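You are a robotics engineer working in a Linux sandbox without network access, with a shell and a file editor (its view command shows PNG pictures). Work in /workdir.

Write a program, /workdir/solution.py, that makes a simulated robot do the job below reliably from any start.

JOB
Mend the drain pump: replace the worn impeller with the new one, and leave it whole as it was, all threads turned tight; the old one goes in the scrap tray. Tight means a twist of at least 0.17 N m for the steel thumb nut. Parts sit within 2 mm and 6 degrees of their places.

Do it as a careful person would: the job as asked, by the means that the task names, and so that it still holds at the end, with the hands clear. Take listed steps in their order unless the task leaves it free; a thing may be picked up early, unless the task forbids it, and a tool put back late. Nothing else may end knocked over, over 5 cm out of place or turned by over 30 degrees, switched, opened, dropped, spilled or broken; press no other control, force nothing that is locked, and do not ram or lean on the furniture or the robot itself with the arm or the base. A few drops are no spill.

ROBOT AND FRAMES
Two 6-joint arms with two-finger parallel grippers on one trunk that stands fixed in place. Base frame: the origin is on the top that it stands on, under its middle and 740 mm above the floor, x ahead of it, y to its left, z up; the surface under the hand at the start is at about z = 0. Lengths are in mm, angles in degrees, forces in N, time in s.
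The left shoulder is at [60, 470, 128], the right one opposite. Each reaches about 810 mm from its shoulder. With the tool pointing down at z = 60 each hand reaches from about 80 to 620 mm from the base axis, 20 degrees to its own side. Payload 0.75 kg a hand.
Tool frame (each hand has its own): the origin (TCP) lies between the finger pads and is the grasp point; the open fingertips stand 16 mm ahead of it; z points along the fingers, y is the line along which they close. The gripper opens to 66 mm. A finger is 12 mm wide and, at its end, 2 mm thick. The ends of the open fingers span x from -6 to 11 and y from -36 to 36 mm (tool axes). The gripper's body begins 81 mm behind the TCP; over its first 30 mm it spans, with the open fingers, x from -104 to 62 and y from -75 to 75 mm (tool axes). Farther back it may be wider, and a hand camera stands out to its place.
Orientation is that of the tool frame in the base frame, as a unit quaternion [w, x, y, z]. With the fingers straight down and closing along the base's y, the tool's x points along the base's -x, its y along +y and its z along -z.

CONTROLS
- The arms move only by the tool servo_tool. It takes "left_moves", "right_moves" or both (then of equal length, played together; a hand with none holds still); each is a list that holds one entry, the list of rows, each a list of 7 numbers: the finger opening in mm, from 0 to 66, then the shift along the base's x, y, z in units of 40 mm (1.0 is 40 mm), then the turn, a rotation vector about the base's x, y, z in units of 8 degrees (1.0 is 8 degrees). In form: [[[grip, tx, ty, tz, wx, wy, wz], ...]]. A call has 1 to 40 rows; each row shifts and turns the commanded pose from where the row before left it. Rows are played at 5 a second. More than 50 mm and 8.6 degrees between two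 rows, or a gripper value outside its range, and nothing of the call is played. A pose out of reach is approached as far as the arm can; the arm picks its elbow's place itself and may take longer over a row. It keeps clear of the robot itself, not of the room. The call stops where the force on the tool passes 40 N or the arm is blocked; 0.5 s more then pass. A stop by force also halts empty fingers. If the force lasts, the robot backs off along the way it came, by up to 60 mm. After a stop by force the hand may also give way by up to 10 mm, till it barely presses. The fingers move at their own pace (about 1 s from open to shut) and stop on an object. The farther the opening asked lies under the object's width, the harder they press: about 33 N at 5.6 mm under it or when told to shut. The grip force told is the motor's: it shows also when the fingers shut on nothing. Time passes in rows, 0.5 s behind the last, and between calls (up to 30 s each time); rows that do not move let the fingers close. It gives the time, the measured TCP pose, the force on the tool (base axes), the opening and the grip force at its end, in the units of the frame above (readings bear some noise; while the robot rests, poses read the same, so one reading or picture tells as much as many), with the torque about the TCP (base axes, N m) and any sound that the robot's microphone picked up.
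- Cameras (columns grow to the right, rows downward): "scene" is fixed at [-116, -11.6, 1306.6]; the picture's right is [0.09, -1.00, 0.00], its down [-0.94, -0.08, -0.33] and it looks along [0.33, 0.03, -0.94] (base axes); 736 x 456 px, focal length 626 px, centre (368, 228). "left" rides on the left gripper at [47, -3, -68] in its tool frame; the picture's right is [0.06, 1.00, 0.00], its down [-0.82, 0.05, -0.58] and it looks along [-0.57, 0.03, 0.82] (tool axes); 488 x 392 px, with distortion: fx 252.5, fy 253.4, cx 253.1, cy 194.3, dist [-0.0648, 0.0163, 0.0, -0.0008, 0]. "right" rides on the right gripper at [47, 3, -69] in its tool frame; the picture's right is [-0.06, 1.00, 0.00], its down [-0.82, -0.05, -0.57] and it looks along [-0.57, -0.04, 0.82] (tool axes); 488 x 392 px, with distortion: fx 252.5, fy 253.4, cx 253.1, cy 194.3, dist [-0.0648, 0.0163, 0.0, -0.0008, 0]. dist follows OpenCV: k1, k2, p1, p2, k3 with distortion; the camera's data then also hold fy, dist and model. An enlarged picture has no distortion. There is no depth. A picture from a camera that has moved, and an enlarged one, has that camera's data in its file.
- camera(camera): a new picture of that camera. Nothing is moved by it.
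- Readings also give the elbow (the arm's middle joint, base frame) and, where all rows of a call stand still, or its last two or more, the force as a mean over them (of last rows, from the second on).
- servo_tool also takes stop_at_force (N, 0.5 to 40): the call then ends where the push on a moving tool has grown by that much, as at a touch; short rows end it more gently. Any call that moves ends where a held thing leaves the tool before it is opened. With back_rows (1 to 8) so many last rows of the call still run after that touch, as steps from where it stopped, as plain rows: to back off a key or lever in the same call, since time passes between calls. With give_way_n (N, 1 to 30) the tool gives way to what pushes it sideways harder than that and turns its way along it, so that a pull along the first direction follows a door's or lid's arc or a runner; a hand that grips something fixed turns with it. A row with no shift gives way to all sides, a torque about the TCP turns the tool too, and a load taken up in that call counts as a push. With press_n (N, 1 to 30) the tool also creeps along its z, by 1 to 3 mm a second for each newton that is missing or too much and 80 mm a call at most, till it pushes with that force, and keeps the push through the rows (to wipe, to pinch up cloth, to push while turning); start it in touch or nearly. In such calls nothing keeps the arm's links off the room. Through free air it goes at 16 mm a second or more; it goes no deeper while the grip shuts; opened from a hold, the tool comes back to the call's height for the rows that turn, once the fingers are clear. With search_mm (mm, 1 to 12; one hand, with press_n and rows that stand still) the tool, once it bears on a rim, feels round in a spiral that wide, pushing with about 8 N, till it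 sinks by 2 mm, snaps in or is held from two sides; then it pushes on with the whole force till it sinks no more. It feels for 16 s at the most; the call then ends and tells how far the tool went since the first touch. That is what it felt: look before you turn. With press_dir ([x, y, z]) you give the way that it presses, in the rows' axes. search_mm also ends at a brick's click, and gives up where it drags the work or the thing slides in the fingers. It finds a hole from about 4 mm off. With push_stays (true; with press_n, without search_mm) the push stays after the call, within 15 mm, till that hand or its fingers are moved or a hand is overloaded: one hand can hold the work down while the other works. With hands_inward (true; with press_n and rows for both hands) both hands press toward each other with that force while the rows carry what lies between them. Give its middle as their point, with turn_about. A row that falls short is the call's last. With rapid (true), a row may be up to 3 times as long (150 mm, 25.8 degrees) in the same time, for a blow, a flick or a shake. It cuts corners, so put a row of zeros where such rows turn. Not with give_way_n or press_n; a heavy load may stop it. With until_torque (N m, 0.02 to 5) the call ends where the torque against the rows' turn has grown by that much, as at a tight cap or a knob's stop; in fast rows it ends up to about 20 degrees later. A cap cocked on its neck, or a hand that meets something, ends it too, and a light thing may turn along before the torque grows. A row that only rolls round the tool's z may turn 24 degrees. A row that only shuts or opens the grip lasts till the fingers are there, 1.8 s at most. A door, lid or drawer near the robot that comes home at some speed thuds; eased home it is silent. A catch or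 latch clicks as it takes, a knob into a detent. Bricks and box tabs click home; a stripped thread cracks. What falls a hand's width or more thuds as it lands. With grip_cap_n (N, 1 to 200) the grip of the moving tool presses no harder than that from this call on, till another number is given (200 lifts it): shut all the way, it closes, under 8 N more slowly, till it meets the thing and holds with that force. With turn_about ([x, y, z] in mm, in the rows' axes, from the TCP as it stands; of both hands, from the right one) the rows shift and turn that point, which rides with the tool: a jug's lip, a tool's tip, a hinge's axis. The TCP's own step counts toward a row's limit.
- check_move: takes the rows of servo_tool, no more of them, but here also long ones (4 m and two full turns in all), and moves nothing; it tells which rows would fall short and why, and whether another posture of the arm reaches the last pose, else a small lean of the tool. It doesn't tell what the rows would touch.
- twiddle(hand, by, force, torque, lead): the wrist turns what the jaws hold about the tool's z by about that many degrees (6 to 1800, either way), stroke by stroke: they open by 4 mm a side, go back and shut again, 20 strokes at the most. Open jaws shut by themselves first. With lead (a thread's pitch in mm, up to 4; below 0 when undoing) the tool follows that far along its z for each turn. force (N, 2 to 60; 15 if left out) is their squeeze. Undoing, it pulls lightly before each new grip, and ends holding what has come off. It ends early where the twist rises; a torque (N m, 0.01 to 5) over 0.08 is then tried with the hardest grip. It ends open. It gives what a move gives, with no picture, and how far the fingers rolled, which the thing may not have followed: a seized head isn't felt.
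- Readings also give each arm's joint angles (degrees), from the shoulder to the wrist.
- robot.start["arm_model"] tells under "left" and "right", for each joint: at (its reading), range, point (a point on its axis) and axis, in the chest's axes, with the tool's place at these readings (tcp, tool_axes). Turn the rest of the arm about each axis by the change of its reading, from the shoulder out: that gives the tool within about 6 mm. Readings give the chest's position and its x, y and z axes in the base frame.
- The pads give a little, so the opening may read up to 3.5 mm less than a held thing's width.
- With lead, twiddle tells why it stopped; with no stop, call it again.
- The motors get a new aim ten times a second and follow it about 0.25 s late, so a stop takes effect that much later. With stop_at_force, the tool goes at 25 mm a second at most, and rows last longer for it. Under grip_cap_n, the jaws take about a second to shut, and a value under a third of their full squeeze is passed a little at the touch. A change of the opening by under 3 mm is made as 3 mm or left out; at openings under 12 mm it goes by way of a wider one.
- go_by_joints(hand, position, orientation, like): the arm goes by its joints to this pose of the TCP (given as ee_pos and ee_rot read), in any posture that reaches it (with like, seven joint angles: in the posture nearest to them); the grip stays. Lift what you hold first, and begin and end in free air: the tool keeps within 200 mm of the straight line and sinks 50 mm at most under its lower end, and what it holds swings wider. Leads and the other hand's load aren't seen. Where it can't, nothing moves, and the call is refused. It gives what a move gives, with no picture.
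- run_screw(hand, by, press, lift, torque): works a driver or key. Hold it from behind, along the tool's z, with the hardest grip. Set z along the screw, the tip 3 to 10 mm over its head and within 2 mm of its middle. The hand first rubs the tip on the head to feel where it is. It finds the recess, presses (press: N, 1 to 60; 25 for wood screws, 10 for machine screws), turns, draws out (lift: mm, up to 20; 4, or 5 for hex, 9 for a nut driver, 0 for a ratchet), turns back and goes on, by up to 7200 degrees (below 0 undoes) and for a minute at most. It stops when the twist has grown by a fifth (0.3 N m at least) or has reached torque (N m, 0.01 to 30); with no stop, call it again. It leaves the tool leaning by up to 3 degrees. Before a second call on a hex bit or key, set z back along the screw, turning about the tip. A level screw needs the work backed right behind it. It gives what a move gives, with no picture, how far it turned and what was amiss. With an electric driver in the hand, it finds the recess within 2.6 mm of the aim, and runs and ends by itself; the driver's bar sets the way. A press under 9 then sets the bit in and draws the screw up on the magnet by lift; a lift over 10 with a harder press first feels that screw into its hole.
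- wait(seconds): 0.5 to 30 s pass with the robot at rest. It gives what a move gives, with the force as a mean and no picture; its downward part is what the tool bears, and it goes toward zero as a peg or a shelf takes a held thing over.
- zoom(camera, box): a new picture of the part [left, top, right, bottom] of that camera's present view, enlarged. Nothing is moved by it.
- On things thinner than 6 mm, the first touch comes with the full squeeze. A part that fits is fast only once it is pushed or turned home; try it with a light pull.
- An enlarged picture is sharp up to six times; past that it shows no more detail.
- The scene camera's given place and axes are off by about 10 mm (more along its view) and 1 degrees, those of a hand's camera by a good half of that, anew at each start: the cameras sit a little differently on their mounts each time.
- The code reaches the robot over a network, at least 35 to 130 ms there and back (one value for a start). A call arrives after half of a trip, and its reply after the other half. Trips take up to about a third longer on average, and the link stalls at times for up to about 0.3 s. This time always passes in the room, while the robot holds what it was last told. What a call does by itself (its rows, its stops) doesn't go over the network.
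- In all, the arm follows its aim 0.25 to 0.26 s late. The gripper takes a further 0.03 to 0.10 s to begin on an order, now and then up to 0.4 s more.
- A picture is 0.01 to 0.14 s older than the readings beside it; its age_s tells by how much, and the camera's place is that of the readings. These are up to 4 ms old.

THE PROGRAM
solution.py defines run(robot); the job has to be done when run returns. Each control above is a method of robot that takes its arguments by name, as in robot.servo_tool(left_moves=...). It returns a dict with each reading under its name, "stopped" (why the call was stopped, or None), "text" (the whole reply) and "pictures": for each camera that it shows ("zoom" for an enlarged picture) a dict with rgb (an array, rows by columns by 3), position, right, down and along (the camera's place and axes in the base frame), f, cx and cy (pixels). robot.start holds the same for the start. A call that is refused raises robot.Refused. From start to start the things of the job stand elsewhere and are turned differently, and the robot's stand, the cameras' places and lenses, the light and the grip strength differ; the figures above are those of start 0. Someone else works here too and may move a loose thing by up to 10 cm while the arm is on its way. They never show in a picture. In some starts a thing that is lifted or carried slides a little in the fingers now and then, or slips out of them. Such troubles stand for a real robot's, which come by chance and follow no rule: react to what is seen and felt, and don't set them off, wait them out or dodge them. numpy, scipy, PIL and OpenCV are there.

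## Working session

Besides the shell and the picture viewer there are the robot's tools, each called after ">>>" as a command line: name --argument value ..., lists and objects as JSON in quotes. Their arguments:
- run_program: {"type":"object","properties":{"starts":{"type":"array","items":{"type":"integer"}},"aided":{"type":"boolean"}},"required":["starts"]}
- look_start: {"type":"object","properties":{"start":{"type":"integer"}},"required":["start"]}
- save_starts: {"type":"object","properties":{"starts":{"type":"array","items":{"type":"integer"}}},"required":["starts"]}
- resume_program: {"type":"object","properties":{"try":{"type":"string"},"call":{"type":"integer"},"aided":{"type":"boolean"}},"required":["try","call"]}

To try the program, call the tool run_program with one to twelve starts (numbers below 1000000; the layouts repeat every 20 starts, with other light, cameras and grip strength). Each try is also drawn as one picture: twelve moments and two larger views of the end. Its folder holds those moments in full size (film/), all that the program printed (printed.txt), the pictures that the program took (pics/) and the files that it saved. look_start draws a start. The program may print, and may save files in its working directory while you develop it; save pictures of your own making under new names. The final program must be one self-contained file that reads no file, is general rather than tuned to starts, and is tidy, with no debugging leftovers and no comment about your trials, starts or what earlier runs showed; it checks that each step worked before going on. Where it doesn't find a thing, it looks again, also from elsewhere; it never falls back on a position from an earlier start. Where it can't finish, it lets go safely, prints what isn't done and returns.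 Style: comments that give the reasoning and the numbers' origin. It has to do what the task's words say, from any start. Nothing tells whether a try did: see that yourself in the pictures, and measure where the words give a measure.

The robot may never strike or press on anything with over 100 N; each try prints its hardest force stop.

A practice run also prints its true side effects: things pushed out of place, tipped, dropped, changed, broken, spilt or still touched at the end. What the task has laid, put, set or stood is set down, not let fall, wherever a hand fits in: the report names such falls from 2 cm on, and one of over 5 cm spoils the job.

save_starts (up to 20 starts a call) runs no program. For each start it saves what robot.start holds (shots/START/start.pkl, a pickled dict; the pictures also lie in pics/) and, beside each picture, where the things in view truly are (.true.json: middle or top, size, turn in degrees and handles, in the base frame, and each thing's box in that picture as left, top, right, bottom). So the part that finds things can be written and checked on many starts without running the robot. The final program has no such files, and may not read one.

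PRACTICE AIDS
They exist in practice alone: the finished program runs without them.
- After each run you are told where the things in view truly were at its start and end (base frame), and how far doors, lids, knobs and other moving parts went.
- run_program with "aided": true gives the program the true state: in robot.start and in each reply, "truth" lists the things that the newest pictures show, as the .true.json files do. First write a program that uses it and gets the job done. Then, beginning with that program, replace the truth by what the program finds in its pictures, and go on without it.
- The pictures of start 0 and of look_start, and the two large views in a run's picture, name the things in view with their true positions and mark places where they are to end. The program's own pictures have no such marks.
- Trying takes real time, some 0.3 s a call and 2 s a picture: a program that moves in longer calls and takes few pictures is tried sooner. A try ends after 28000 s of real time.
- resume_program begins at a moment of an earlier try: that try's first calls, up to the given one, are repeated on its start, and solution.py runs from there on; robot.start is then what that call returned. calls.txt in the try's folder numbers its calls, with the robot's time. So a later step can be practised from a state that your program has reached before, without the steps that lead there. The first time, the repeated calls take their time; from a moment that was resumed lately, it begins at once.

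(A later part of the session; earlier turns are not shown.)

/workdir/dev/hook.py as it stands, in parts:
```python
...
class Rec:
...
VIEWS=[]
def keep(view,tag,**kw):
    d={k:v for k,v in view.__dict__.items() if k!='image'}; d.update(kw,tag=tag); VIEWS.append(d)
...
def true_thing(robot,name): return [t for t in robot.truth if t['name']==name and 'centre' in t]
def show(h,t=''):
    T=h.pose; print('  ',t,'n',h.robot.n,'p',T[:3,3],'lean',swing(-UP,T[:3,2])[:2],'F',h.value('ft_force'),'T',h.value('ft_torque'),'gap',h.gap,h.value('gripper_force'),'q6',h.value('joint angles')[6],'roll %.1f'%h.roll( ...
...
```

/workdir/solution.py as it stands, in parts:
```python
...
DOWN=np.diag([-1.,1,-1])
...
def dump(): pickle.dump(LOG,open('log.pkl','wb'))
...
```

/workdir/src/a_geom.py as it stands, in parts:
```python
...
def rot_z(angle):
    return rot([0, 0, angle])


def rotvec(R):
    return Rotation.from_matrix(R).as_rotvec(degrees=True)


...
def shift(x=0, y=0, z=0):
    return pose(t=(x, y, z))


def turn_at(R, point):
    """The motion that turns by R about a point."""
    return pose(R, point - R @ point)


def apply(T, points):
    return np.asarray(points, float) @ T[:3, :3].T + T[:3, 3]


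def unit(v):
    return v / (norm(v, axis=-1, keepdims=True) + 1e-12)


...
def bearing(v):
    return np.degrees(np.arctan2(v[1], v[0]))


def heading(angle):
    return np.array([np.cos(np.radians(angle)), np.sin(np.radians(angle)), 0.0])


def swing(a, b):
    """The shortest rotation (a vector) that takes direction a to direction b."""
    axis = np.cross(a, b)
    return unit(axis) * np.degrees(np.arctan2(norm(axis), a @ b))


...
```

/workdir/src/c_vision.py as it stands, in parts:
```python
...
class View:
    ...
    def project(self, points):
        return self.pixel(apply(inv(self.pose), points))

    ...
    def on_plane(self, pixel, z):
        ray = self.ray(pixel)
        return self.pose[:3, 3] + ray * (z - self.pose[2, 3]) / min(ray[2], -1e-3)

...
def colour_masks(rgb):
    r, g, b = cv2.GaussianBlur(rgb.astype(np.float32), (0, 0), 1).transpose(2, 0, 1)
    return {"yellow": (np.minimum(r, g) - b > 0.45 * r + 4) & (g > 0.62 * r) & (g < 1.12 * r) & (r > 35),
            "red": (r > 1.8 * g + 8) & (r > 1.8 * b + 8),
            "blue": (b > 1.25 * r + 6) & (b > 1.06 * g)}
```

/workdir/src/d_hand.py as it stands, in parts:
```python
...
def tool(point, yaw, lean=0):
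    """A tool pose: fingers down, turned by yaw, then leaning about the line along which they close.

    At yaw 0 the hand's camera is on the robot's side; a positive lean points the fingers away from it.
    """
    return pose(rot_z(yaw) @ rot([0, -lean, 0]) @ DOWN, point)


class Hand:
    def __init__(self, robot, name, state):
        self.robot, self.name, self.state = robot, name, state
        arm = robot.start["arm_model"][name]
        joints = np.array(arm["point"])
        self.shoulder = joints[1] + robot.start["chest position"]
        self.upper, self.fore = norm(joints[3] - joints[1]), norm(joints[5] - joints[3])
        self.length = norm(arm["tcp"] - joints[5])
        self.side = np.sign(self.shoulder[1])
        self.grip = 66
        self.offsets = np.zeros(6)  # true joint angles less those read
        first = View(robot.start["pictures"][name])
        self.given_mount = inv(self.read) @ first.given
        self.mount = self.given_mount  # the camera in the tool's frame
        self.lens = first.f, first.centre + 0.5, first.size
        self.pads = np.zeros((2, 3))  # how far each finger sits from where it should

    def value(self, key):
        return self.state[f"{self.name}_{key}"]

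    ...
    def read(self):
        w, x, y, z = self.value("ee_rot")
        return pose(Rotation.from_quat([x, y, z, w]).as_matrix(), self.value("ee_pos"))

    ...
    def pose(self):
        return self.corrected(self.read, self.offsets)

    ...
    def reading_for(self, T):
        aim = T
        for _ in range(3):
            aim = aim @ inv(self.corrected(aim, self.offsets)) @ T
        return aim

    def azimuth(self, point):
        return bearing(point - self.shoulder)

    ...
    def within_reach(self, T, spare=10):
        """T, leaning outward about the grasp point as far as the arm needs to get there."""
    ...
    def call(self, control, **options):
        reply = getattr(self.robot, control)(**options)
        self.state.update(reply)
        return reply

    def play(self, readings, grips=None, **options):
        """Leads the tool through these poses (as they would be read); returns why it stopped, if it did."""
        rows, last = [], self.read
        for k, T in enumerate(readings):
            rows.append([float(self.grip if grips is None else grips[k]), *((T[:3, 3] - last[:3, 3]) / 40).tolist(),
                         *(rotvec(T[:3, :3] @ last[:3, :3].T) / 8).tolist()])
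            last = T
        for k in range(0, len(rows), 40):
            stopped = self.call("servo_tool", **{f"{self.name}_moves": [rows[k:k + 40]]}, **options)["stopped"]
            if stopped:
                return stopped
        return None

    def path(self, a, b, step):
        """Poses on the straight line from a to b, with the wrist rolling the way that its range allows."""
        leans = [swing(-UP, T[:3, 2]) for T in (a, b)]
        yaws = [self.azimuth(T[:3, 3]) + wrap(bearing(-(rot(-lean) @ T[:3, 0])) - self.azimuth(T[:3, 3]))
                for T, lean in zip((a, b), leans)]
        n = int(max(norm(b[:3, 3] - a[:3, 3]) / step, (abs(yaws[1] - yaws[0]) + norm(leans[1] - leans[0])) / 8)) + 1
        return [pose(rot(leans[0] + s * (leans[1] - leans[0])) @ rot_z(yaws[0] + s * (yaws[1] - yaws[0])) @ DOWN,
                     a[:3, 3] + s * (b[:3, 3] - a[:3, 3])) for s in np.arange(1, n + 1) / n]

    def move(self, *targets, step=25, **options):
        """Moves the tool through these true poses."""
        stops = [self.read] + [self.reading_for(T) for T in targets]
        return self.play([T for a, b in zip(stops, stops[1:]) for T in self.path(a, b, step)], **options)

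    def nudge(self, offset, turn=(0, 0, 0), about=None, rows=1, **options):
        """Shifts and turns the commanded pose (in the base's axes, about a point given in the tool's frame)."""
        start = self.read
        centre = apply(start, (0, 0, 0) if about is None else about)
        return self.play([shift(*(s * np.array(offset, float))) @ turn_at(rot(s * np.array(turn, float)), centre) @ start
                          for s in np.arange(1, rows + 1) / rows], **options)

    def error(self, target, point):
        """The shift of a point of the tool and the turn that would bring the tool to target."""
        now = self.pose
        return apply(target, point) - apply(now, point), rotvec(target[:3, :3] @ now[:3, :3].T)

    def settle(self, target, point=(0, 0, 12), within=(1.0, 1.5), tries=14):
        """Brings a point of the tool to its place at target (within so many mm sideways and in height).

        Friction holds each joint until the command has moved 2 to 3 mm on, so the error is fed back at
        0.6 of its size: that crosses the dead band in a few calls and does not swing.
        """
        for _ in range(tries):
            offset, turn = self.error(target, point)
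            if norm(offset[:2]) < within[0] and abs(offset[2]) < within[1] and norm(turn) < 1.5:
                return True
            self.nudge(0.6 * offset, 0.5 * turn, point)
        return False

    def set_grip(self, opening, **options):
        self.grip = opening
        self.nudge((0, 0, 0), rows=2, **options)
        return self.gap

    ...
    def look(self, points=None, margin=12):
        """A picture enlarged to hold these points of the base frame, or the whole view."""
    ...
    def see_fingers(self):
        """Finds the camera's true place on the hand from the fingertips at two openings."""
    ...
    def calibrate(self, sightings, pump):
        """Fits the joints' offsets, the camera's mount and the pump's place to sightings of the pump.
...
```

```bash
cd /workdir; cat dev/base.py dev/e6.py; ls runs; cat shots/8/pics/000_scene.true.json | head -c 3000; ls shots/8 shots/8/pics
```

```text
import numpy as np, time, pickle, os
from scipy.spatial.transform import Rotation as Rot
np.set_printoptions(precision=2, suppress=True, linewidth=200)
def R_of(q): return Rot.from_quat([q[1],q[2],q[3],q[0]]).as_matrix()
def rv(R): return Rot.from_matrix(R).as_rotvec(degrees=True)
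def Rv(v): return Rot.from_rotvec(np.array(v,float),degrees=True).as_matrix()
DOWN=np.diag([-1.,1,-1])
def Rz(a): return Rv([0,0,a])
class Arm:
    def __init__(s,robot,hand,st):
        s.robot=robot; s.hand=hand; s.st=st; s.grip=66
    @property
    def p(s): return np.array(s.st['r'][s.hand+'_ee_pos'],float)
    @property
    def R(s): return R_of(s.st['r'][s.hand+'_ee_rot'])
    def g(s,k): return s.st['r'][s.hand+'_'+k]
    def rows(s,rows,**kw):
        r=s.robot.servo_tool(**{s.hand+'_moves':[[[float(x) for x in row] for row in rows]]},**kw); s.st['r']=r; return r
    def move(s,d,w=(0,0,0),grip=None,step=30,astep=8,hold=0,**kw):
        if grip is not None: s.grip=grip
        d=np.array(d,float); w=np.array(w,float)
        n=int(max(1,np.ceil(np.linalg.norm(d)/step),np.ceil(np.linalg.norm(w)/astep)))
        rows=[[s.grip,*(d/n/40),*(w/n/8)]]*n+[[s.grip,0,0,0,0,0,0]]*hold
        for i in range(0,len(rows),40):
            r=s.rows(rows[i:i+40],**kw)
            if r['stopped']: print('STOPPED',r['stopped']); break
        return r
    def goto(s,p,R=None,it=1,**kw):
        for i in range(it):
            r=s.move(np.array(p)-s.p, rv(R@s.R.T) if R is not None else (0,0,0),**kw)
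        return r
    def show(s,t=''):
        print(t,'t',s.st['r']['clock'],'p',s.p,'rv',rv(s.R@DOWN.T),'F',s.g('ft_force'),'T',s.g('ft_torque'),'gap',s.g('finger_gap'),s.g('gripper_force'),'q',s.g('joint angles'),s.st['r']['stopped'] or '')
LOG=[]
def snap(a,box=None,tag='',cam=None):
    cam=cam or a.hand
    r=a.robot.camera(camera=cam) if box is None else a.robot.zoom(camera=cam,box=[int(b) for b in box])
    pic=list(r['pictures'].values())[0]
    LOG.append(dict(tag=tag,pic=pic,read={k:v for k,v in a.st['r'].items() if k not in('pictures','text','arm_model')},truth=r.get('truth'),hand=a.hand,cam=cam,box=box))
    return pic
def dump(): pickle.dump(LOG,open('log.pkl','wb'))
def thing(r,name): return [t for t in r['truth'] if t['name']==name and 'centre' in t]
def run(robot):
    st={'r':robot.start}; L=Arm(robot,'left',st); Rr=Arm(robot,'right',st)
    Rr.goto([250,-380,300])
    p0=np.array([320,30,190.]); L.goto(p0,Rz(-40)@DOWN)
    u=np.array([260,-440,0.]); u/=np.linalg.norm(u); w=np.array([-u[1],u[0],0]); B=np.array([u,w,[0,0,1]])
    aim=np.zeros(3)
    def mv(d,n=1,**kw):
        nonlocal aim
        aim=aim+d; L.rows([[66,*(B.T@np.array(d,float)/n/40),0,0,0]]*n,**kw); return B@(L.p-p0)-aim
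    t=time.time()
    for n,kw in ((2,{}),(8,{}),(25,{}),(4,dict(stop_at_force=30))):
        E=[];U=[]
        for i in range(6): U.append(mv([0,0,12],2)); E.append(mv([0,0,-12],n,**kw))
        print('down12',n,kw,'mean',np.mean(E,0),'sd',np.std(E,0),'up',np.mean(U,0),np.std(U,0))
    print(time.time()-t)
    mv([0,0,12],2)
    for n in (1,4):
        print('stair',n); 
        for i in range(10): print(mv([0,0,-1.5],n),B@L.g('ft_force'))
        mv([0,0,15],2)
    mv([0,0,-12],4)
    for d in ([0,0,0],[0,0,0],[.01,0,0],[.01,0,0],[.01,0,0],[.1,0,0],[.1,0,0],[.1,0,0],[0,.5,0],[0,.5,0],[0,.5,0],[0,.5,0],[0,.5,0],[0,.5,0],[.5,0,0],[.5,0,0],[.5,0,0],[.5,0,0],[.5,0,0],[-.5,0,0],[-.5,0,0],[-.5,0,0],[-.5,0,0],[-.5,0,0]):
        print(d,mv(d)+aim,B@L.g('ft_force'))
002_start14
003_start6
004_start8
005_start14
005_start5
005_start8
006_start14
006_start8
007_start8
008_start14
{"time_s": 0.0, "things": [{"name": "pump motor", "centre": [249.0, 21.0, 56.0], "size": [160.0, 117.0, 111.0], "yaw": -123.0, "tilt": 0, "foot_top_z": [0.0, 111.0], "box": [335, 223, 398, 312]}, {"name": "new impeller", "centre": [339.0, 292.0, 18.0], "size": [47.0, 45.0, 28.0], "yaw": -80.0, "tilt": 0, "foot_top_z": [4.0, 32.0], "box": [309, 186, 328, 202]}, {"name": "lint strainer", "centre": [246.0, 23.0, 95.0], "size": [60.0, 60.0, 25.0], "yaw": -123.0, "tilt": 0, "foot_top_z": [82.0, 107.0]}, {"name": "pump cover", "centre": [246.0, 23.0, 113.0], "size": [142.0, 62.0, 48.0], "yaw": -123.0, "tilt": 0, "foot_top_z": [89.0, 137.0], "box": [350, 229, 380, 279]}, {"name": "steel thumb nut", "centre": [278.0, 73.0, 103.0], "size": [24.0, 24.0, 17.0], "yaw": -123.0, "tilt": 0, "foot_top_z": [95.0, 112.0], "box": [354, 220, 366, 231]}, {"name": "steel thumb nut", "centre": [214.0, -28.0, 103.0], "size": [24.0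, 24.0, 17.0], "yaw": -123.0, "tilt": 0, "foot_top_z": [95.0, 112.0], "box": [364, 262, 377, 275]}, {"name": "scrap tray", "top": [308.0, -229.0, 4.0], "size": [144.0, 114.0], "yaw": -67.0}, {"name": "scrap tray", "centre": [308.0, -229.0, 18.0], "size": [150.0, 120.0, 35.0], "yaw": -67.0, "tilt": 0, "foot_top_z": [0.0, 35.0], "box": [430, 292, 505, 370]}, {"name": "pump leaflet", "centre": [540.0, -78.0, 133.0], "size": [420.0, 193.0, 265.0], "yaw": -100.0, "tilt": 0, "foot_top_z": [0.0, 265.0], "box": [404, 87, 610, 299]}, {"name": "pump parts tray", "centre": [320.0, 349.0, 8.0], "size": [266.0, 260.0, 16.0], "yaw": -80.0, "tilt": 0, "foot_top_z": [0.0, 16.0], "box": [223, 140, 370, 241]}]}shots/8:
pics
start.pkl

shots/8/pics:
000_left.json
000_left.png
000_left.true.json
000_right.json
000_right.png
000_right.true.json
000_scene.json
000_scene.png
000_scene.true.json
```

View /workdir/start0/pics/000_scene.png

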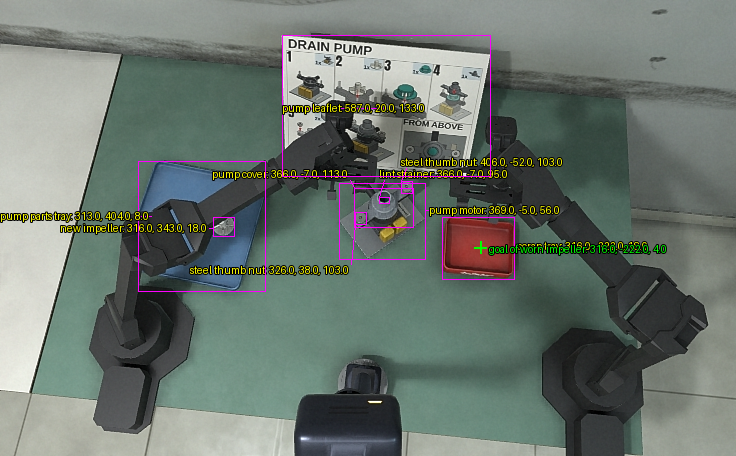

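```bash
cd /workdir; cat runs/008_start14/printed.txt | head -70; head -5 runs/008_start14/calls.txt | cut -c1-250; cat runs/007_start8/printed.txt | tail -32 | cut -c1-330
```

```text
down12 2 {} mean [ 0.11  0.02 -2.2 ] sd [0.52 0.07 2.01] up [-2.4   0.06 -3.15] [0.47 0.04 1.93]
down12 8 {} mean [ 0.17 -0.14 -3.75] sd [0.3  0.06 1.28] up [-2.53 -0.09 -4.22] [0.29 0.07 1.49]
down12 25 {} mean [ 0.1  -0.12 -6.72] sd [0.27 0.08 1.48] up [-2.5  -0.11 -7.3 ] [0.28 0.09 1.41]
down12 4 {'stop_at_force': 30} mean [ 0.2  -0.08 -7.2 ] sd [0.33 0.11 1.02] up [-2.56 -0.07 -8.17] [0.28 0.06 1.86]
62.060214042663574
stair 1
[-0.63 -0.09 -3.7 ] [2.05 0.53 1.3 ]
[-0.32 -0.16 -4.5 ] [2.28 0.51 2.1 ]
[-0.32 -0.16 -3.1 ] [1.35 0.71 0.9 ]
[-0.36 -0.02 -6.6 ] [4.73 0.34 2.3 ]
[-0.65 -0.31 -8.5 ] [5.31 0.34 1.3 ]
[-0.43 -0.33 -7.1 ] [ 3.59 -0.61  0.7 ]
[ 0.31 -0.07 -5.8 ] [ 3.98 -0.14  2.2 ]
[ 0.57 -0.22 -5.7 ] [3.74 0.23 1.9 ]
[ 0.98 -0.11 -5.7 ] [4.2  0.42 1.1 ]
[ 0.31 -0.07 -8.8 ] [ 5.9  -0.23  2.2 ]
stair 4
[-1.66 -0.06 -4.3 ] [-2.1   0.77 -0.5 ]
[-0.24 -0.21 -5.4 ] [ 4.17 -0.02  2.  ]
[-0.27 -0.07 -5.1 ] [ 2.8  -0.38  0.8 ]
[ 0.14  0.04 -4.1 ] [3.44 1.1  2.4 ]
[ 0.14  0.04 -5.  ] [ 3.21 -0.27  0.6 ]
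[ 0.22 -0.02 -5.6 ] [ 2.42 -0.04  1.9 ]
[ 0.   0.  -8.5] [ 5.1  -0.81  2.  ]
[ 0.09 -0.05 -9.  ] [ 5.03 -0.53  1.9 ]
[-0.36 -0.02 -9.5 ] [4.94 0.1  0.8 ]
[ 0.4  -0.12 -8.8 ] [5.52 0.11 1.6 ]
[0, 0, 0] [-0.22  0.02 -9.7 ] [5.76 0.31 2.2 ]
[0, 0, 0] [-0.31  0.07 -9.8 ] [ 5.06 -0.67  1.7 ]
[0.01, 0, 0] [-0.4   0.12 -9.8 ] [5.52 0.11 1.3 ]
[0.01, 0, 0] [-0.4   0.12 -9.8 ] [4.87 0.38 2.2 ]
[0.01, 0, 0] [-0.48  0.17 -9.9 ] [ 4.51 -0.23  2.  ]
[0.1, 0, 0] [-0.26  0.15 -9.9 ] [ 4.79 -0.16  2.1 ]
[0.1, 0, 0] [-0.58 -0.   -9.8 ] [-0.99  1.28 -1.4 ]
[0.1, 0, 0] [-0.55 -0.14 -9.7 ] [-2.21 -0.2  -0.4 ]
[0, 0.5, 0] [-0.63 -0.09 -9.7 ] [-0.19 -0.12 -1.5 ]
[0, 0.5, 0] [-0.63 -0.09 -9.6 ] [-2.56  0.   -0.5 ]
[0, 0.5, 0] [-0.63 -0.09 -9.5 ] [-1.35 -0.71 -1.1 ]
[0, 0.5, 0] [-0.58 -0.   -9.4 ] [-0.6  -0.23 -0.1 ]
[0, 0.5, 0] [-1.08 -0.06 -9.3 ] [-3.48 -0.97 -1.7 ]
[0, 0.5, 0] [-1.01  0.25 -9.3 ] [-0.11 -0.98 -0.1 ]
[0.5, 0, 0] [-0.74  0.32 -9.3 ] [-0.4  0.7 -0.1]
[0.5, 0, 0] [-1.05  0.39 -9.2 ] [-4.   -0.08 -1.5 ]
[0.5, 0, 0] [-1.05  0.39 -9.1 ] [-3.13 -0.59 -2.4 ]
[0.5, 0, 0] [-1.    0.47 -9.  ] [-3.84 -0.99 -2.  ]
[0.5, 0, 0] [-0.5   0.53 -6.8 ] [-5.81 -0.4  -0.7 ]
[-0.5, 0, 0] [-0.45  0.61 -6.8 ] [-3.68 -0.73 -1.4 ]
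[-0.5, 0, 0] [-0.4  0.7 -6.8] [-1.85 -0.77 -0.6 ]
[-0.5, 0, 0] [-0.4  0.7 -6.8] [-1.44  0.5   0.  ]
[-0.5, 0, 0] [ 0.1   0.76 -6.8 ] [ 2.63 -0.27  0.9 ]
[-0.5, 0, 0] [ 0.1   0.76 -6.9 ] [ 2.54 -0.81  1.3 ]
1 2.4 s servo_tool
2 4.0 s servo_tool
3 4.9 s servo_tool
4 5.9 s servo_tool
5 6.9 s servo_tool
fingers 0.9696969696969697 [ 2.94  1.67 -7.34] [ 0.13  0.08  0.06 -0.13 -0.08 -0.06]
see cal 0.88 [17.53 19.42 -4.58] [ 5.63 -2.27 -0.5 ]
   cal 0.05571617239647489 [ 0.   -0.33 -0.24 -4.19 -3.62 -0.08] [ 3.1   1.84 -7.32] [249.5   12.01   0.  ] -123.97964813652106
see cal 0.84 [ 0.92  0.4  -1.12] [ 0.09 -0.4  -0.45]
   cal 0.4174311360523511 [ 0.   -0.4  -0.24 -4.4  -3.21  0.33] [ 3.45  1.7  -7.09] [248.25  13.18   0.  ] -124.64817034965199
see cal 0.87 [-0.41 -0.51  0.58] [-0.2   0.35  0.44]
   cal 0.46404840712426276 [-0.   -0.37 -0.25 -4.28 -3.14 -0.54] [ 3.67  1.64 -6.92] [248.83  13.56   0.  ] -123.59927887158165
see cal 0.90 [-0.06  0.12  0.32] [-0.05 -0.02  0.1 ]
   cal 0.4201188191791033 [-0.   -0.38 -0.23 -4.28 -3.13 -0.54] [ 3.62  1.64 -6.89] [248.79  13.71   0.  ] -123.57101596309752
see cal 0.89 [ 0.78 -1.15  0.68] [-0.04 -0.07  0.05]
   cal 0.5598945740534671 [ 0.   -0.44 -0.1  -4.29 -3.19 -0.38] [ 3.69  1.65 -6.94] [248.67  13.75   0.  ] -123.72354943908995
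see hover 0.88 [0.94 0.02 0.29] [-0.05 -0.    0.29]
    n 19 p [282.9   61.11 154.16] lean [-0.08 -0.84] F [-0.1, -0.2, 0.8] T [0.04, 0.03, -0.05] gap 37.9 0.1 q6 26.9 roll 26.9
True 9
    n 29 p [283.47  63.64 132.47] lean [ 0.14 -0.23] F [1.7, -2.4, -0.2] T [-0.01, 0.05, -0.06] gap 37.9 0.1 q6 27.0 roll 27.0
    n 30 p [281.48  64.52 117.85] lean [-0.26 -0.47] F [1.7, -2.6, 0.8] T [-0.03, 0.02, -0.04] gap 37.9 0.1 q6 27.4 roll 27.5
False 14
    n 44 p [283.37  64.94 116.17] lean [0.28 0.17] F [-1.8, 2.8, -1.2] T [-0.02, -0.05, -0.04] gap 37.9 0.1 q6 26.9 roll 27.0
see atnut 0.89 [-0.16 -0.07  0.35] [-0.04 -0.01 -0.17]
[-61.49  -0.2   99.6 ]
['fingers rolled: -481.0', 'strokes: 5']
   tw n 46 p [282.55  64.35 112.26] lean [-0.42 -0.03] F [0.7, -1.6, 0.3] T [0.0, 0.02, 0.02] gap 66.0 0.0 q6 146.5 roll 146.5
[{'name': 'steel thumb nut', 'centre': [278.0, 73.0, 105.0], 'size': [24.0, 24.0, 17.0], 'yaw': -4.0, 'tilt': 0, 'foot_top_z': [96.0, 113.0]}, {'name': 'steel thumb nut', 'centre': [214.0, -28.0, 103.0], 'size': [24.0, 24.0, 17.0], 'yaw': -123.0, 'tilt': 0, 'foot_top_z': [95.0, 112.0]}]
   [48 twiddle] stopped=it turns too hard, or the strokes slip, at about 1.07 N m ['fingers rolled: -207.0', 'strokes: 5', 'stopped: it turns too hard, or the strokes slip, at about 1.07 N m']
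['fingers rolled: -207.0', 'strokes: 5', 'stopped: it turns too hard, or the strokes slip, at about 1.07 N m']
   tw n 48 p [280.58  65.87  91.49] lean [0.01 0.54] F [-0.8, -0.1, 0.1] T [0.0, -0.04, -0.05] gap 65.8 0.1 q6 125.6 roll 125.6
[{'name': 'steel thumb nut', 'centre': [277.0, 75.0, 105.0], 'size': [24.0, 24.0, 17.0], 'yaw': -172.0, 'tilt': 0, 'foot_top_z': [97.0, 114.0]}, {'name': 'steel thumb nut', 'centre': [216.0, -29.0, 103.0], 'size': [24.0, 24.0, 17.0], 'yaw': -118.0, 'tilt': 0, 'foot_top_z': [95.0, 112.0]}]
   [50 twiddle] stopped=the grip shut on nothing ['fingers rolled: -31.0', 'strokes: 2', 'stopped: the grip shut on nothing']
['fingers rolled: -31.0', 'strokes: 2', 'stopped: the grip shut on nothing']
   tw n 50 p [291.03  73.56  81.95] lean [1.17 0.79] F [0.1, -0.4, 0.3] T [0.02, -0.02, 0.01] gap 0.0 19.8 q6 87.2 roll 87.3
[{'name': 'steel thumb nut', 'centre': [256.0, 76.0, 105.0], 'size': [24.0, 24.0, 17.0], 'yaw': 161.0, 'tilt': 0, 'foot_top_z': [97.0, 114.0]}, {'name': 'steel thumb nut', 'centre': [247.0, -43.0, 103.0], 'size': [24.0, 24.0, 17.0], 'yaw': -91.0, 'tilt': 0, 'foot_top_z': [95.0, 112.0]}]
```

```bash
cd /workdir; python3 - <<'EOF'
import re
s=open('src/d_hand.py').read()
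old=s[s.index("    def play(self"):s.index("    def path(self")]
new='''    def play(self, aims, grips=None, **options):
        """Leads the commanded pose through these poses; returns why it stopped, if it did."""
        rows, last = [], self.aim
        for k, T in enumerate(aims):
            rows.append([float(self.grip if grips is None else grips[k]), *((T[:3, 3] - last[:3, 3]) / 40).tolist(),
                         *(rotvec(T[:3, :3] @ last[:3, :3].T) / 8).tolist()])
            last = T
        for k in range(0, len(rows), 40):
            stopped = self.call("servo_tool", **{f"{self.name}_moves": [rows[k:k + 40]]}, **options)["stopped"]
            if stopped:
                break
        self.aim = self.read if stopped or "press_n" in options else last
        return stopped

'''
s=s.replace(old,new)
s=s.replace("stops = [self.read] + [self.reading_for(T) for T in targets]","stops = [self.aim] + [self.reading_for(T) for T in targets]")
s=s.replace('''        start = self.read
        centre''','''        start = self.aim
        centre''')
s=s.replace("        self.grip = 66\n","        self.grip = 66\n        self.aim = pose(DOWN, self.read[:3, 3])  # the commanded pose, from which the rows count\n")
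old=s[s.index("    def settle(self"):s.index("    def set_grip(self")]
new='''    def arrive(self, target, point=(0, 0, 12), within=(0.6, 2.0), tries=6):
        """Brings a point of the tool to its place at target (within so many mm sideways and in height).

        Friction lets each joint lag by 2 to 3 mm, but by the same each time it comes the same way. So
        the hand comes down from the same side again and again, each time aiming off by its last miss.
        """
        aim = self.reading_for(target)
        run_up = shift(*(14 * UP + 6 * heading(self.azimuth(target[:3, 3]) + 90)))
        for _ in range(tries):
            above = run_up @ aim
            self.play(self.path(self.aim, above, 25) + [above, shift(z=8) @ aim, aim])
            offset, turn = self.error(target, point)
            print('      arrive', offset, turn)
            if norm(offset[:2]) < within[0] and abs(offset[2]) < within[1] and norm(turn) < 1.0:
                return True
            aim = shift(*offset) @ turn_at(rot(turn), apply(aim, point)) @ aim
        return False

    def spin(self, angle, **options):
        """Rolls the last joint alone; a positive angle is clockwise from above."""
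        n = int(abs(angle) / 23.9) + 1
        return self.play([self.aim @ pose(rot_z(angle * (k + 1) / n)) for k in range(n)], **options)

'''
s=s.replace(old,new)
open('src/d_hand.py','w').write(s)
EOF
cat > dev/lib.py <<'EOF'
BOXP=[[x,y,z] for x in(-80,80) for y in (-55,55) for z in (0,)]+[[x,0,112] for x in (-72,72)]+[[0,y,137] for y in (-15,15)]
def see(h,model,P,tag,big=False):
    v=h.look(apply(P,BOXP),margin=30 if big else 10)
    T,sc=fit(v,model,P,(20,14,10,8,5,3,2) if big else (10,6,4,3,2),pivot=(0,0,90))
    if big and sc<.7:
        m=colour_masks(v.rgb)['yellow'].astype(np.uint8); n,lab,st,ce=cv2.connectedComponentsWithStats(cv2.dilate(m,np.ones((9,9),np.uint8)))
        c=apply(P,[0,-42,38]); k=min(range(1,n),key=lambda k:norm(ce[k]-v.project(c)))
        for s in (1,.5,0):
            e=v.pose[:3,3]; P2=turn_at(rot(s*swing(unit(c-e),unit(v.ray(ce[k])))),e)@shift(*((1-s)*(v.on_plane(ce[k],38)-c)))@P
            T2,s2=fit(v,model,P2,(20,14,10,8,5,3,2),pivot=(0,0,90))
            if s2>sc: T,sc=T2,s2
    print('see',tag,'%.2f'%sc,apply(T,100*UP)-apply(P,100*UP),rotvec(T[:3,:3]@P[:3,:3].T)); keep(v,tag,P=T); return v,T,sc
def calib(h,P,model=None):
    c=P[:3,3]; az=h.azimuth(c)
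    h.move(tool(h.shoulder*[1,1,0]+300*heading(az+h.side*15)+250*UP,az))
    print('fingers',h.see_fingers(),(h.mount-h.given_mount)[:3,3],h.pads.ravel())
    S=[]
    for k,(roll,z,back) in enumerate(((0,230,20),(-65,200,10),(65,200,10),(0,180,70),(0,190,30))):
        y=az+roll
        h.move(h.within_reach(tool(c+z*UP-back*heading(y),y)))
        v,T,sc=see(h,model or WHOLE,P,'cal',big=k<2)
        S.append((v.read,inv(v.pose)@T)); P,rms=h.calibrate(S,P)
    print('   cal',rms,h.offsets,(h.mount-h.given_mount)[:3,3],P[:3,3],bearing(P[:3,0]))
    return P
def park(h):
    T=h.pose; h.move(h.within_reach(shift(0,0,max(0,200-T[2,3]))@T),tool(h.shoulder*[1,1,0]+300*heading(-h.side*15)+250*UP,-h.side*15))
def save(robot,name,hands,**kw):
    d=dict(kw,n=robot.n,hands=[{k:v for k,v in h.__dict__.items() if k not in('robot','state')} for h in hands],state={k:v for k,v in hands[0].state.items() if k!='pictures'})
    pickle.dump(d,open('ck_%s.pkl'%name,'wb')); pickle.dump(VIEWS,open('views.pkl','wb')); print('CKPT',name,robot.n)
def load(robot,path):
    d=pickle.load(open(path,'rb')); robot.n=d['n']; state=dict(d['state']); state.update(robot.start); hs=[]
    for x in d['hands']:
        h=Hand.__new__(Hand); h.__dict__.update(x,robot=robot,state=state); hs.append(h)
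    print('resume off',norm(np.array(d['state']['left_ee_pos'])-state['left_ee_pos']))
    return hs,d
def tt(robot,name): return [(t['centre'],t['yaw'],t['tilt']) for t in true_thing(robot,name)]
EOF
cat > dev/e7.py <<'EOF'
def run(robot):
    robot=Rec(robot); state=dict(robot.start); L,R=Hand(robot,'left',state),Hand(robot,'right',state)
    t=true_thing(robot,'pump cover')[0]; P=pose(rot_z(t['yaw']),t['centre'][:2]+[0])
    park(R); h=L
    P=calib(h,P); yaw=bearing(P[:3,0])+90
    h.set_grip(38)
    h.move(tool(apply(P,[-60,0,150]),yaw)); v,P,sc=see(h,WHOLE,P,'hover'); show(h)
    save(robot,'hover',[L,R],P=P)
    G=tool(apply(P,[-60,0,116]),yaw)
    h.arrive(shift(z=16)@G); show(h)
    h.nudge((0,0,-16),rows=3); show(h); print(h.error(G,(0,0,12)))
    v,P,sc=see(h,WHOLE,P,'atnut')
    q=lambda: h.value('joint angles')[6]
    h.spin(24); show(h,'spin+24')
    sg=np.sign(q()-h.roll(G)); print('sign',sg)
    for i in range(14):
        h.spin(150-sg*q()); 
        h.set_grip(0,grip_cap_n=33 if i==0 else 10); show(h,'shut')
        h.spin(-300); show(h,'turned'); print('    tip',apply(inv(P),apply(h.pose,[0,0,16])))
        h.set_grip(36)
        h.spin(150+sg*h.roll(G)); 
        v=h.look(apply(P,[[x,y,z] for x in(-85,-35) for y in (-25,25) for z in (90,125)])); keep(v,'stroke',P=P); print(i,tt(robot,'steel thumb nut'),tt(robot,'pump motor'))
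        save(robot,'s%d'%i,[L,R],P=P)
EOF
cat > b.sh <<'EOF'
#!/bin/bash
cat src/a_*.py src/b_*.py src/c_*.py src/d_*.py dev/hook.py dev/lib.py $1 > solution.py; python3 -m py_compile solution.py
EOF
chmod +x b.sh; ./b.sh dev/e7.py
```

```text
(no output)
```

>>> run_program --starts '[8]' --aided true

```text
start 8: the program ran to its end; ended at 181 s after 112 calls; force stops 0; side effects: none; picture: runs/009_start8/film.png
truly, at the start (base frame, mm): pump motor middle [249.0, 21.0, 56.0], turned -123.0 degrees; new impeller middle [339.0, 292.0, 18.0], turned -80.0 degrees; lint strainer middle [246.0, 23.0, 95.0], turned -123.0 degrees; pump cover middle [246.0, 23.0, 113.0], turned -123.0 degrees; steel thumb nut middle [278.0, 73.0, 103.0], turned -123.0 degrees; steel thumb nut middle [214.0, -28.0, 103.0], turned -123.0 degrees; scrap tray top [308.0, -229.0, 4.0], turned -67.0 degrees; scrap tray middle [308.0, -229.0, 18.0], turned -67.0 degrees; pump leaflet middle [540.0, -78.0, 133.0], turned -100.0 degrees; pump parts tray middle [320.0, 349.0, 8.0], turned -80.0 degrees
truly, at the end (base frame, mm): pump motor middle [249.0, 21.0, 56.0], turned -122.0 degrees; new impeller middle [339.0, 292.0, 18.0], turned -80.0 degrees; lint strainer middle [246.0, 23.0, 95.0], turned -122.0 degrees; pump cover middle [246.0, 23.0, 113.0], turned -122.0 degrees; steel thumb nut middle [278.0, 73.0, 109.0], turned 103.0 degrees; steel thumb nut middle [214.0, -28.0, 103.0], turned -122.0 degrees; scrap tray top [308.0, -229.0, 4.0], turned -67.0 degrees; scrap tray middle [308.0, -229.0, 18.0], turned -67.0 degrees; pump leaflet middle [540.0, -78.0, 133.0], turned -100.0 degrees; pump parts tray middle [320.0, 349.0, 8.0], turned -80.0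 degrees
p [281.95  64.36 116.71] lean [ 0.7  -0.18] F [0.1, -0.2, 0.3] T [0.01, -0.07, 0.02] gap 22.8 9.3 q6 -150.3 roll -150.3
   turned n 79 p [282.07  64.25 116.55] lean [ 0.61 -0.13] F [0.1, 0.0, 1.7] T [-0.03, -0.01, -0.07] gap 22.6 9.0 q6 148.8 roll 148.9
    tip [-59.96  -0.99 100.32]
8 [([278.0, 74.0, 109.0], 42.0, 0), ([214.0, -28.0, 103.0], -122.0, 0)] [([249.0, 21.0, 56.0], -122.0, 0)]
CKPT s8 82
   shut n 84 p [282.14  64.05 116.88] lean [ 0.84 -0.11] F [0.6, 1.1, 1.8] T [0.08, 0.02, -0.03] gap 22.8 8.9 q6 -150.6 roll -150.5
   turned n 85 p [282.67  64.54 116.6 ] lean [ 0.77 -0.12] F [-0.1, 1.0, 2.6] T [0.02, 0.04, -0.03] gap 22.8 9.0 q6 149.1 roll 149.1
    tip [-60.58  -0.68 100.38]
9 [([278.0, 73.0, 109.0], -17.0, 0), ([214.0, -28.0, 103.0], -122.0, 0)] [([249.0, 21.0, 56.0], -122.0, 0)]
CKPT s9 88
   shut n 90 p [281.77  64.54 116.82] lean [0.77 0.04] F [-0.9, 0.4, -0.4] T [0.02, -0.03, 0.0] gap 22.8 9.2 q6 -150.3 roll -150.3
   turned n 91 p [282.34  64.66 116.66] lean [ 0.85 -0.21] F [-1.2, 2.5, 0.8] T [-0.02, 0.04, -0.06] gap 22.8 9.3 q6 148.8 roll 148.9
    tip [-60.52  -1.01 100.44]
10 [([278.0, 73.0, 109.0], -77.0, 0), ([214.0, -28.0, 103.0], -122.0, 0)] [([249.0, 21.0, 56.0], -122.0, 0)]
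CKPT s10 94
   shut n 96 p [282.78  63.33 116.36] lean [ 0.62 -0.05] F [0.1, 1.7, -0.1] T [-0.05, -0.02, -0.03] gap 22.6 9.6 q6 -150.4 roll -150.4
   turned n 97 p [281.76  63.95 116.25] lean [ 0.61 -0.12] F [0.8, 0.3, 0.7] T [0.01, 0.03, -0.04] gap 22.6 9.3 q6 149.0 roll 149.0
    tip [-59.54  -1.09 100.02]
11 [([278.0, 74.0, 109.0], -138.0, 0), ([214.0, -28.0, 103.0], -122.0, 0)] [([249.0, 21.0, 56.0], -122.0, 0)]
CKPT s11 100
   shut n 102 p [281.65  64.65 115.68] lean [ 0.84 -0.1 ] F [-0.7, 2.3, -0.5] T [-0.01, -0.06, 0.07] gap 22.8 9.2 q6 -150.4 roll -150.3
   turned n 103 p [282.47  64.45 115.71] lean [ 0.68 -0.22] F [0.1, -1.0, -1.1] T [0.03, -0.03, -0.04] gap 22.8 8.9 q6 148.6 roll 148.8
    tip [-60.39  -0.76  99.49]
12 [([278.0, 73.0, 109.0], 162.0, 0), ([214.0, -28.0, 103.0], -122.0, 0)] [([249.0, 21.0, 56.0], -122.0, 0)]
CKPT s12 106
   shut n 108 p [281.43  64.66 116.28] lean [ 0.84 -0.1 ] F [-0.8, 0.9, 0.6] T [0.03, 0.01, 0.03] gap 22.8 9.3 q6 -150.3 roll -150.3
   turned n 109 p [282.51  65.23 115.93] lean [ 0.68 -0.06] F [-0.4, 1.7, 0.6] T [-0.01, 0.05, 0.0] gap 22.8 9.3 q6 148.6 roll 148.7
    tip [-61.03  -1.2   99.7 ]
13 [([278.0, 73.0, 109.0], 103.0, 0), ([214.0, -28.0, 103.0], -122.0, 0)] [([249.0, 21.0, 56.0], -122.0, 0)]
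CKPT s13 112
```

```bash
cd /workdir; grep -v -e shut -e CKPT runs/009_start8/printed.txt | head -52 | cut -c1-200; tail -3 runs/009_start8/calls.txt
```

```text
fingers 0.9848484848484849 [ 2.92  1.67 -7.3 ] [ 0.13  0.07  0.06 -0.13 -0.07 -0.06]
see cal 0.88 [17.41 19.4  -4.77] [ 5.62 -2.23 -0.59]
see cal 0.86 [ 1.16  0.09 -0.41] [ 0.01 -0.51 -0.06]
see cal 0.88 [-0.36 -0.07  0.15] [0.01 0.24 0.08]
see cal 0.89 [-0.33 -0.45  0.09] [-0.05  0.06  0.19]
see cal 0.91 [-0.2   0.02  0.19] [-0.    0.05 -0.05]
   cal 0.19009775601022952 [-0.   -0.41 -0.15 -4.24 -3.17 -0.29] [ 3.64  1.74 -6.92] [248.83  13.58   0.  ] -123.83086393915832
see hover 0.89 [0.59 0.16 0.12] [-0.02 -0.02  0.21]
    n 19 p [279.21  65.81 153.07] lean [0.31 0.27] F [0.0, -0.6, 0.9] T [0.01, 0.02, -0.05] gap 37.9 0.1 q6 26.3 roll 26.3
      arrive [ 0.12 -4.53 -4.85] [-0.35 -0.35  0.13]
      arrive [-0.94  0.16  0.13] [0.13 0.08 0.07]
      arrive [ 0.47  0.88 -0.61] [-0.16 -0.1   0.1 ]
      arrive [ 1.15 -0.41  2.9 ] [-0.19 -0.2   0.05]
      arrive [-0.33 -0.46  2.97] [-0.05 -0.11  0.04]
      arrive [-0.44  1.7  -4.25] [-0.01 -0.02  0.04]
    n 25 p [283.07  62.   136.36] lean [0.01 0.02] F [1.1, -0.6, 1.0] T [0.03, 0.08, -0.04] gap 37.9 0.0 q6 27.1 roll 27.2
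    n 26 p [282.62  63.25 121.71] lean [-0.29 -0.26] F [0.8, -0.8, 0.8] T [0.02, 0.03, -0.04] gap 37.9 0.1 q6 27.3 roll 27.3
(array([-0.04,  0.51, -5.59]), array([ 0.29,  0.26, -0.07]))
see atnut 0.89 [0.16 0.3  0.16] [-0.02  0.04 -0.17]
   spin+24 n 28 p [282.82  62.94 119.57] lean [-0.16 -0.26] F [0.2, -0.7, 1.6] T [-0.01, 0.0, 0.07] gap 37.9 0.0 q6 4.3 roll 4.4
sign -1.0
   turned n 31 p [282.45  64.56 118.34] lean [ 0.52 -0.36] F [0.6, 2.1, 1.7] T [0.05, 0.21, -0.07] gap 22.3 32.6 q6 148.8 roll 148.9
    tip [-60.46  -0.78 102.12]
0 [([278.0, 73.0, 104.0], 166.0, 0), ([214.0, -28.0, 103.0], -123.0, 0)] [([249.0, 21.0, 56.0], -123.0, 0)]
   turned n 37 p [282.59  65.14 117.66] lean [ 0.52 -0.21] F [-0.1, 2.4, 0.9] T [-0.02, 0.11, -0.06] gap 22.8 10.1 q6 148.7 roll 148.8
    tip [-60.99  -1.02 101.43]
1 [([278.0, 73.0, 105.0], 105.0, 0), ([214.0, -28.0, 103.0], -123.0, 0)] [([249.0, 21.0, 56.0], -123.0, 0)]
   turned n 43 p [282.69  66.23 116.73] lean [ 1.01 -0.05] F [-2.2, 4.6, 3.3] T [-0.08, 0.08, -0.04] gap 22.8 8.8 q6 148.8 roll 148.9
    tip [-62.04  -1.66 100.5 ]
2 [([278.0, 73.0, 106.0], 44.0, 0), ([214.0, -28.0, 103.0], -123.0, 0)] [([249.0, 21.0, 56.0], -123.0, 0)]
   turned n 49 p [282.48  64.24 117.34] lean [ 0.68 -0.04] F [-0.2, 1.9, 4.0] T [-0.09, 0.06, -0.07] gap 22.8 8.9 q6 148.9 roll 148.9
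    tip [-60.19  -0.68 101.11]
3 [([278.0, 73.0, 107.0], -17.0, 0), ([214.0, -28.0, 103.0], -123.0, 0)] [([249.0, 21.0, 56.0], -123.0, 0)]
   turned n 55 p [282.16  65.46 116.09] lean [ 0.69 -0.37] F [-0.6, 1.6, 1.4] T [-0.03, 0.07, -0.02] gap 22.8 9.2 q6 148.9 roll 149.0
    tip [-61.08  -1.54  99.86]
4 [([278.0, 74.0, 108.0], -77.0, 0), ([214.0, -28.0, 103.0], -122.0, 0)] [([249.0, 21.0, 56.0], -122.0, 0)]
   turned n 61 p [282.17  64.54 117.43] lean [ 0.69 -0.05] F [-0.7, 1.5, 0.4] T [-0.06, 0.07, -0.04] gap 22.8 9.6 q6 148.8 roll 148.8
    tip [-60.27  -1.1  101.21]
5 [([278.0, 74.0, 108.0], -137.0, 0), ([214.0, -28.0, 103.0], -122.0, 0)] [([249.0, 21.0, 56.0], -122.0, 0)]
   turned n 67 p [281.87  64.85 116.64] lean [ 0.6  -0.15] F [0.2, 1.8, 1.6] T [0.0, 0.01, -0.07] gap 22.8 9.8 q6 148.4 roll 148.5
    tip [-60.35  -1.48 100.42]
6 [([278.0, 74.0, 109.0], 162.0, 0), ([214.0, -28.0, 103.0], -122.0, 0)] [([249.0, 21.0, 56.0], -122.0, 0)]
   turned n 73 p [281.97  64.15 116.15] lean [ 0.6  -0.13] F [0.3, 1.0, 0.2] T [-0.1, 0.01, -0.03] gap 22.6 9.0 q6 148.8 roll 148.8
    tip [-59.82  -1.02  99.92]
7 [([278.0, 74.0, 109.0], 102.0, 0), ([214.0, -28.0, 103.0], -122.0, 0)] [([249.0, 21.0, 56.0], -122.0, 0)]
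   turned n 79 p [282.07  64.25 116.55] lean [ 0.61 -0.13] F [0.1, 0.0, 1.7] T [-0.03, -0.01, -0.07] gap 22.6 9.0 q6 148.8 roll 148.9
    tip [-59.96  -0.99 100.32]
8 [([278.0, 74.0, 109.0], 42.0, 0), ([214.0, -28.0, 103.0], -122.0, 0)] [([249.0, 21.0, 56.0], -122.0, 0)]
   turned n 85 p [282.67  64.54 116.6 ] lean [ 0.77 -0.12] F [-0.1, 1.0, 2.6] T [0.02, 0.04, -0.03] gap 22.8 9.0 q6 149.1 roll 149.1
    tip [-60.58  -0.68 100.38]
9 [([278.0, 73.0, 109.0], -17.0, 0), ([214.0, -28.0, 103.0], -122.0, 0)] [([249.0, 21.0, 56.0], -122.0, 0)]
   turned n 91 p [282.34  64.66 116.66] lean [ 0.85 -0.21] F [-1.2, 2.5, 0.8] T [-0.02, 0.04, -0.06] gap 22.8 9.3 q6 148.8 roll 148.9
110 179.1 s servo_tool
111 180.9 s servo_tool
112 180.9 s zoom
```

```bash
cd /workdir; cat >> dev/lib.py <<'EOF'
def around(T,r,z0,z1): return apply(T,[[x,y,z] for x in(-r,r) for y in (-r,r) for z in (z0,z1)])
def shot(h,tag,pts=None,**kw):
    v=h.look(pts); keep(v,tag,**kw); cv2.imwrite('%s_%d.png'%(tag,h.robot.n),v.rgb[...,::-1]); return v
def strokes(h,n,sign=-1,first=None):
    for i in range(n):
        h.spin(h.roll(h.aim)-sign*150)
        h.set_grip(0,grip_cap_n=first if i==0 and first else 10)
        h.spin(sign*300); h.set_grip(36)
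def zfix(h,G,tol=1.5,n=6):
    for i in range(n):
        e=h.error(G,(0,0,12))[0]
        if abs(e[2])<tol and norm(e[:2])<1.5: break
        h.nudge(e*[.7,.7,.8])
    print('   zfix',i,h.error(G,(0,0,12))[0])
def setdown(h,spot,yaw,zt,opening):
    h.move(tool(np.r_[spot,zt+25],yaw)); show(h,'over')
    r=h.nudge((0,0,-40),rows=8,stop_at_force=6); show(h,'down')
    h.set_grip(opening); show(h,'open'); h.nudge((0,0,50),rows=3)
EOF
cat > dev/e8.py <<'EOF'
def run(robot):
    robot=Rec(robot); (L,R),d=load(robot,'/workdir/runs/009_start8/ck_s13.pkl'); h=L; P=d['P']; yaw=bearing(P[:3,0])+90
    G=tool(apply(P,[-60,0,121]),yaw)
    h.move(G); zfix(h,G); h.set_grip(0,grip_cap_n=15); show(h,'grip')
    shot(h,'nutgrip',around(P@shift(-60),22,90,125),P=P)
    h.nudge((0,0,30),rows=5); show(h,'lift'); shot(h,'nutlift',around(P@shift(-60),25,90,150),P=P); print(tt(robot,'steel thumb nut'))
    h.move(tool(apply(P,[-60,0,190]),yaw),tool([300,150,160],yaw))
    setdown(h,[300,150],yaw,21,40); shot(h,'nutdown',around(shift(300,150),25,0,20)); print(tt(robot,'steel thumb nut'))
    h.move(tool([300,150,190],yaw),tool(apply(P,[60,0,190]),yaw),tool(apply(P,[60,0,155]),yaw))
    v,P,sc=see(h,MOTOR+COVER+NUTS[:1],P,'hover')
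    G=tool(apply(P,[60,0,117]),yaw); h.set_grip(38); h.move(G,step=10); zfix(h,G)
    strokes(h,8,first=33); G=tool(apply(P,[60,0,121]),yaw); h.move(G); zfix(h,G); h.set_grip(0,grip_cap_n=15); show(h,'grip')
    h.nudge((0,0,30),rows=5); show(h,'lift'); shot(h,'nutlift',around(P@shift(60),25,90,150),P=P); print(tt(robot,'steel thumb nut'))
    h.move(tool(apply(P,[60,0,190]),yaw),tool([240,160,190],yaw))
    setdown(h,[240,160],yaw,21,40); 
    h.move(tool([240,160,200],yaw))
    for k,(dy,back) in enumerate(((0,0),(-70,20),(70,20))):
        y=yaw+dy; h.move(h.within_reach(tool(apply(P,[0,0,185])-back*heading(y),y)))
        v,P,sc=see(h,MOTOR+COVER,P,'nonuts'); shot(h,'ear',around(P@shift(60),18,85,112),P=P); shot(h,'ear',around(P@shift(-60),18,85,112),P=P)
    print(tt(robot,'steel thumb nut'))
    save(robot,'nutsoff',[L,R],P=P)
    h.set_grip(46); G=tool(apply(P,[0,0,134]),yaw); h.move(shift(z=30)@G,G,step=10); zfix(h,G); h.set_grip(0,grip_cap_n=25); show(h,'cover')
    shot(h,'cover',around(P,75,85,137),P=P)
    for i in range(3):
        h.nudge((0,0,14),rows=3,stop_at_force=15); show(h,'lift'); shot(h,'coverup',around(P,75,85,137),P=P); print(tt(robot,'pump cover'),tt(robot,'lint strainer'),tt(robot,'pump motor'))
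    save(robot,'coverup',[L,R],P=P)
EOF
./b.sh dev/e8.py
```

```text
(no output)
```

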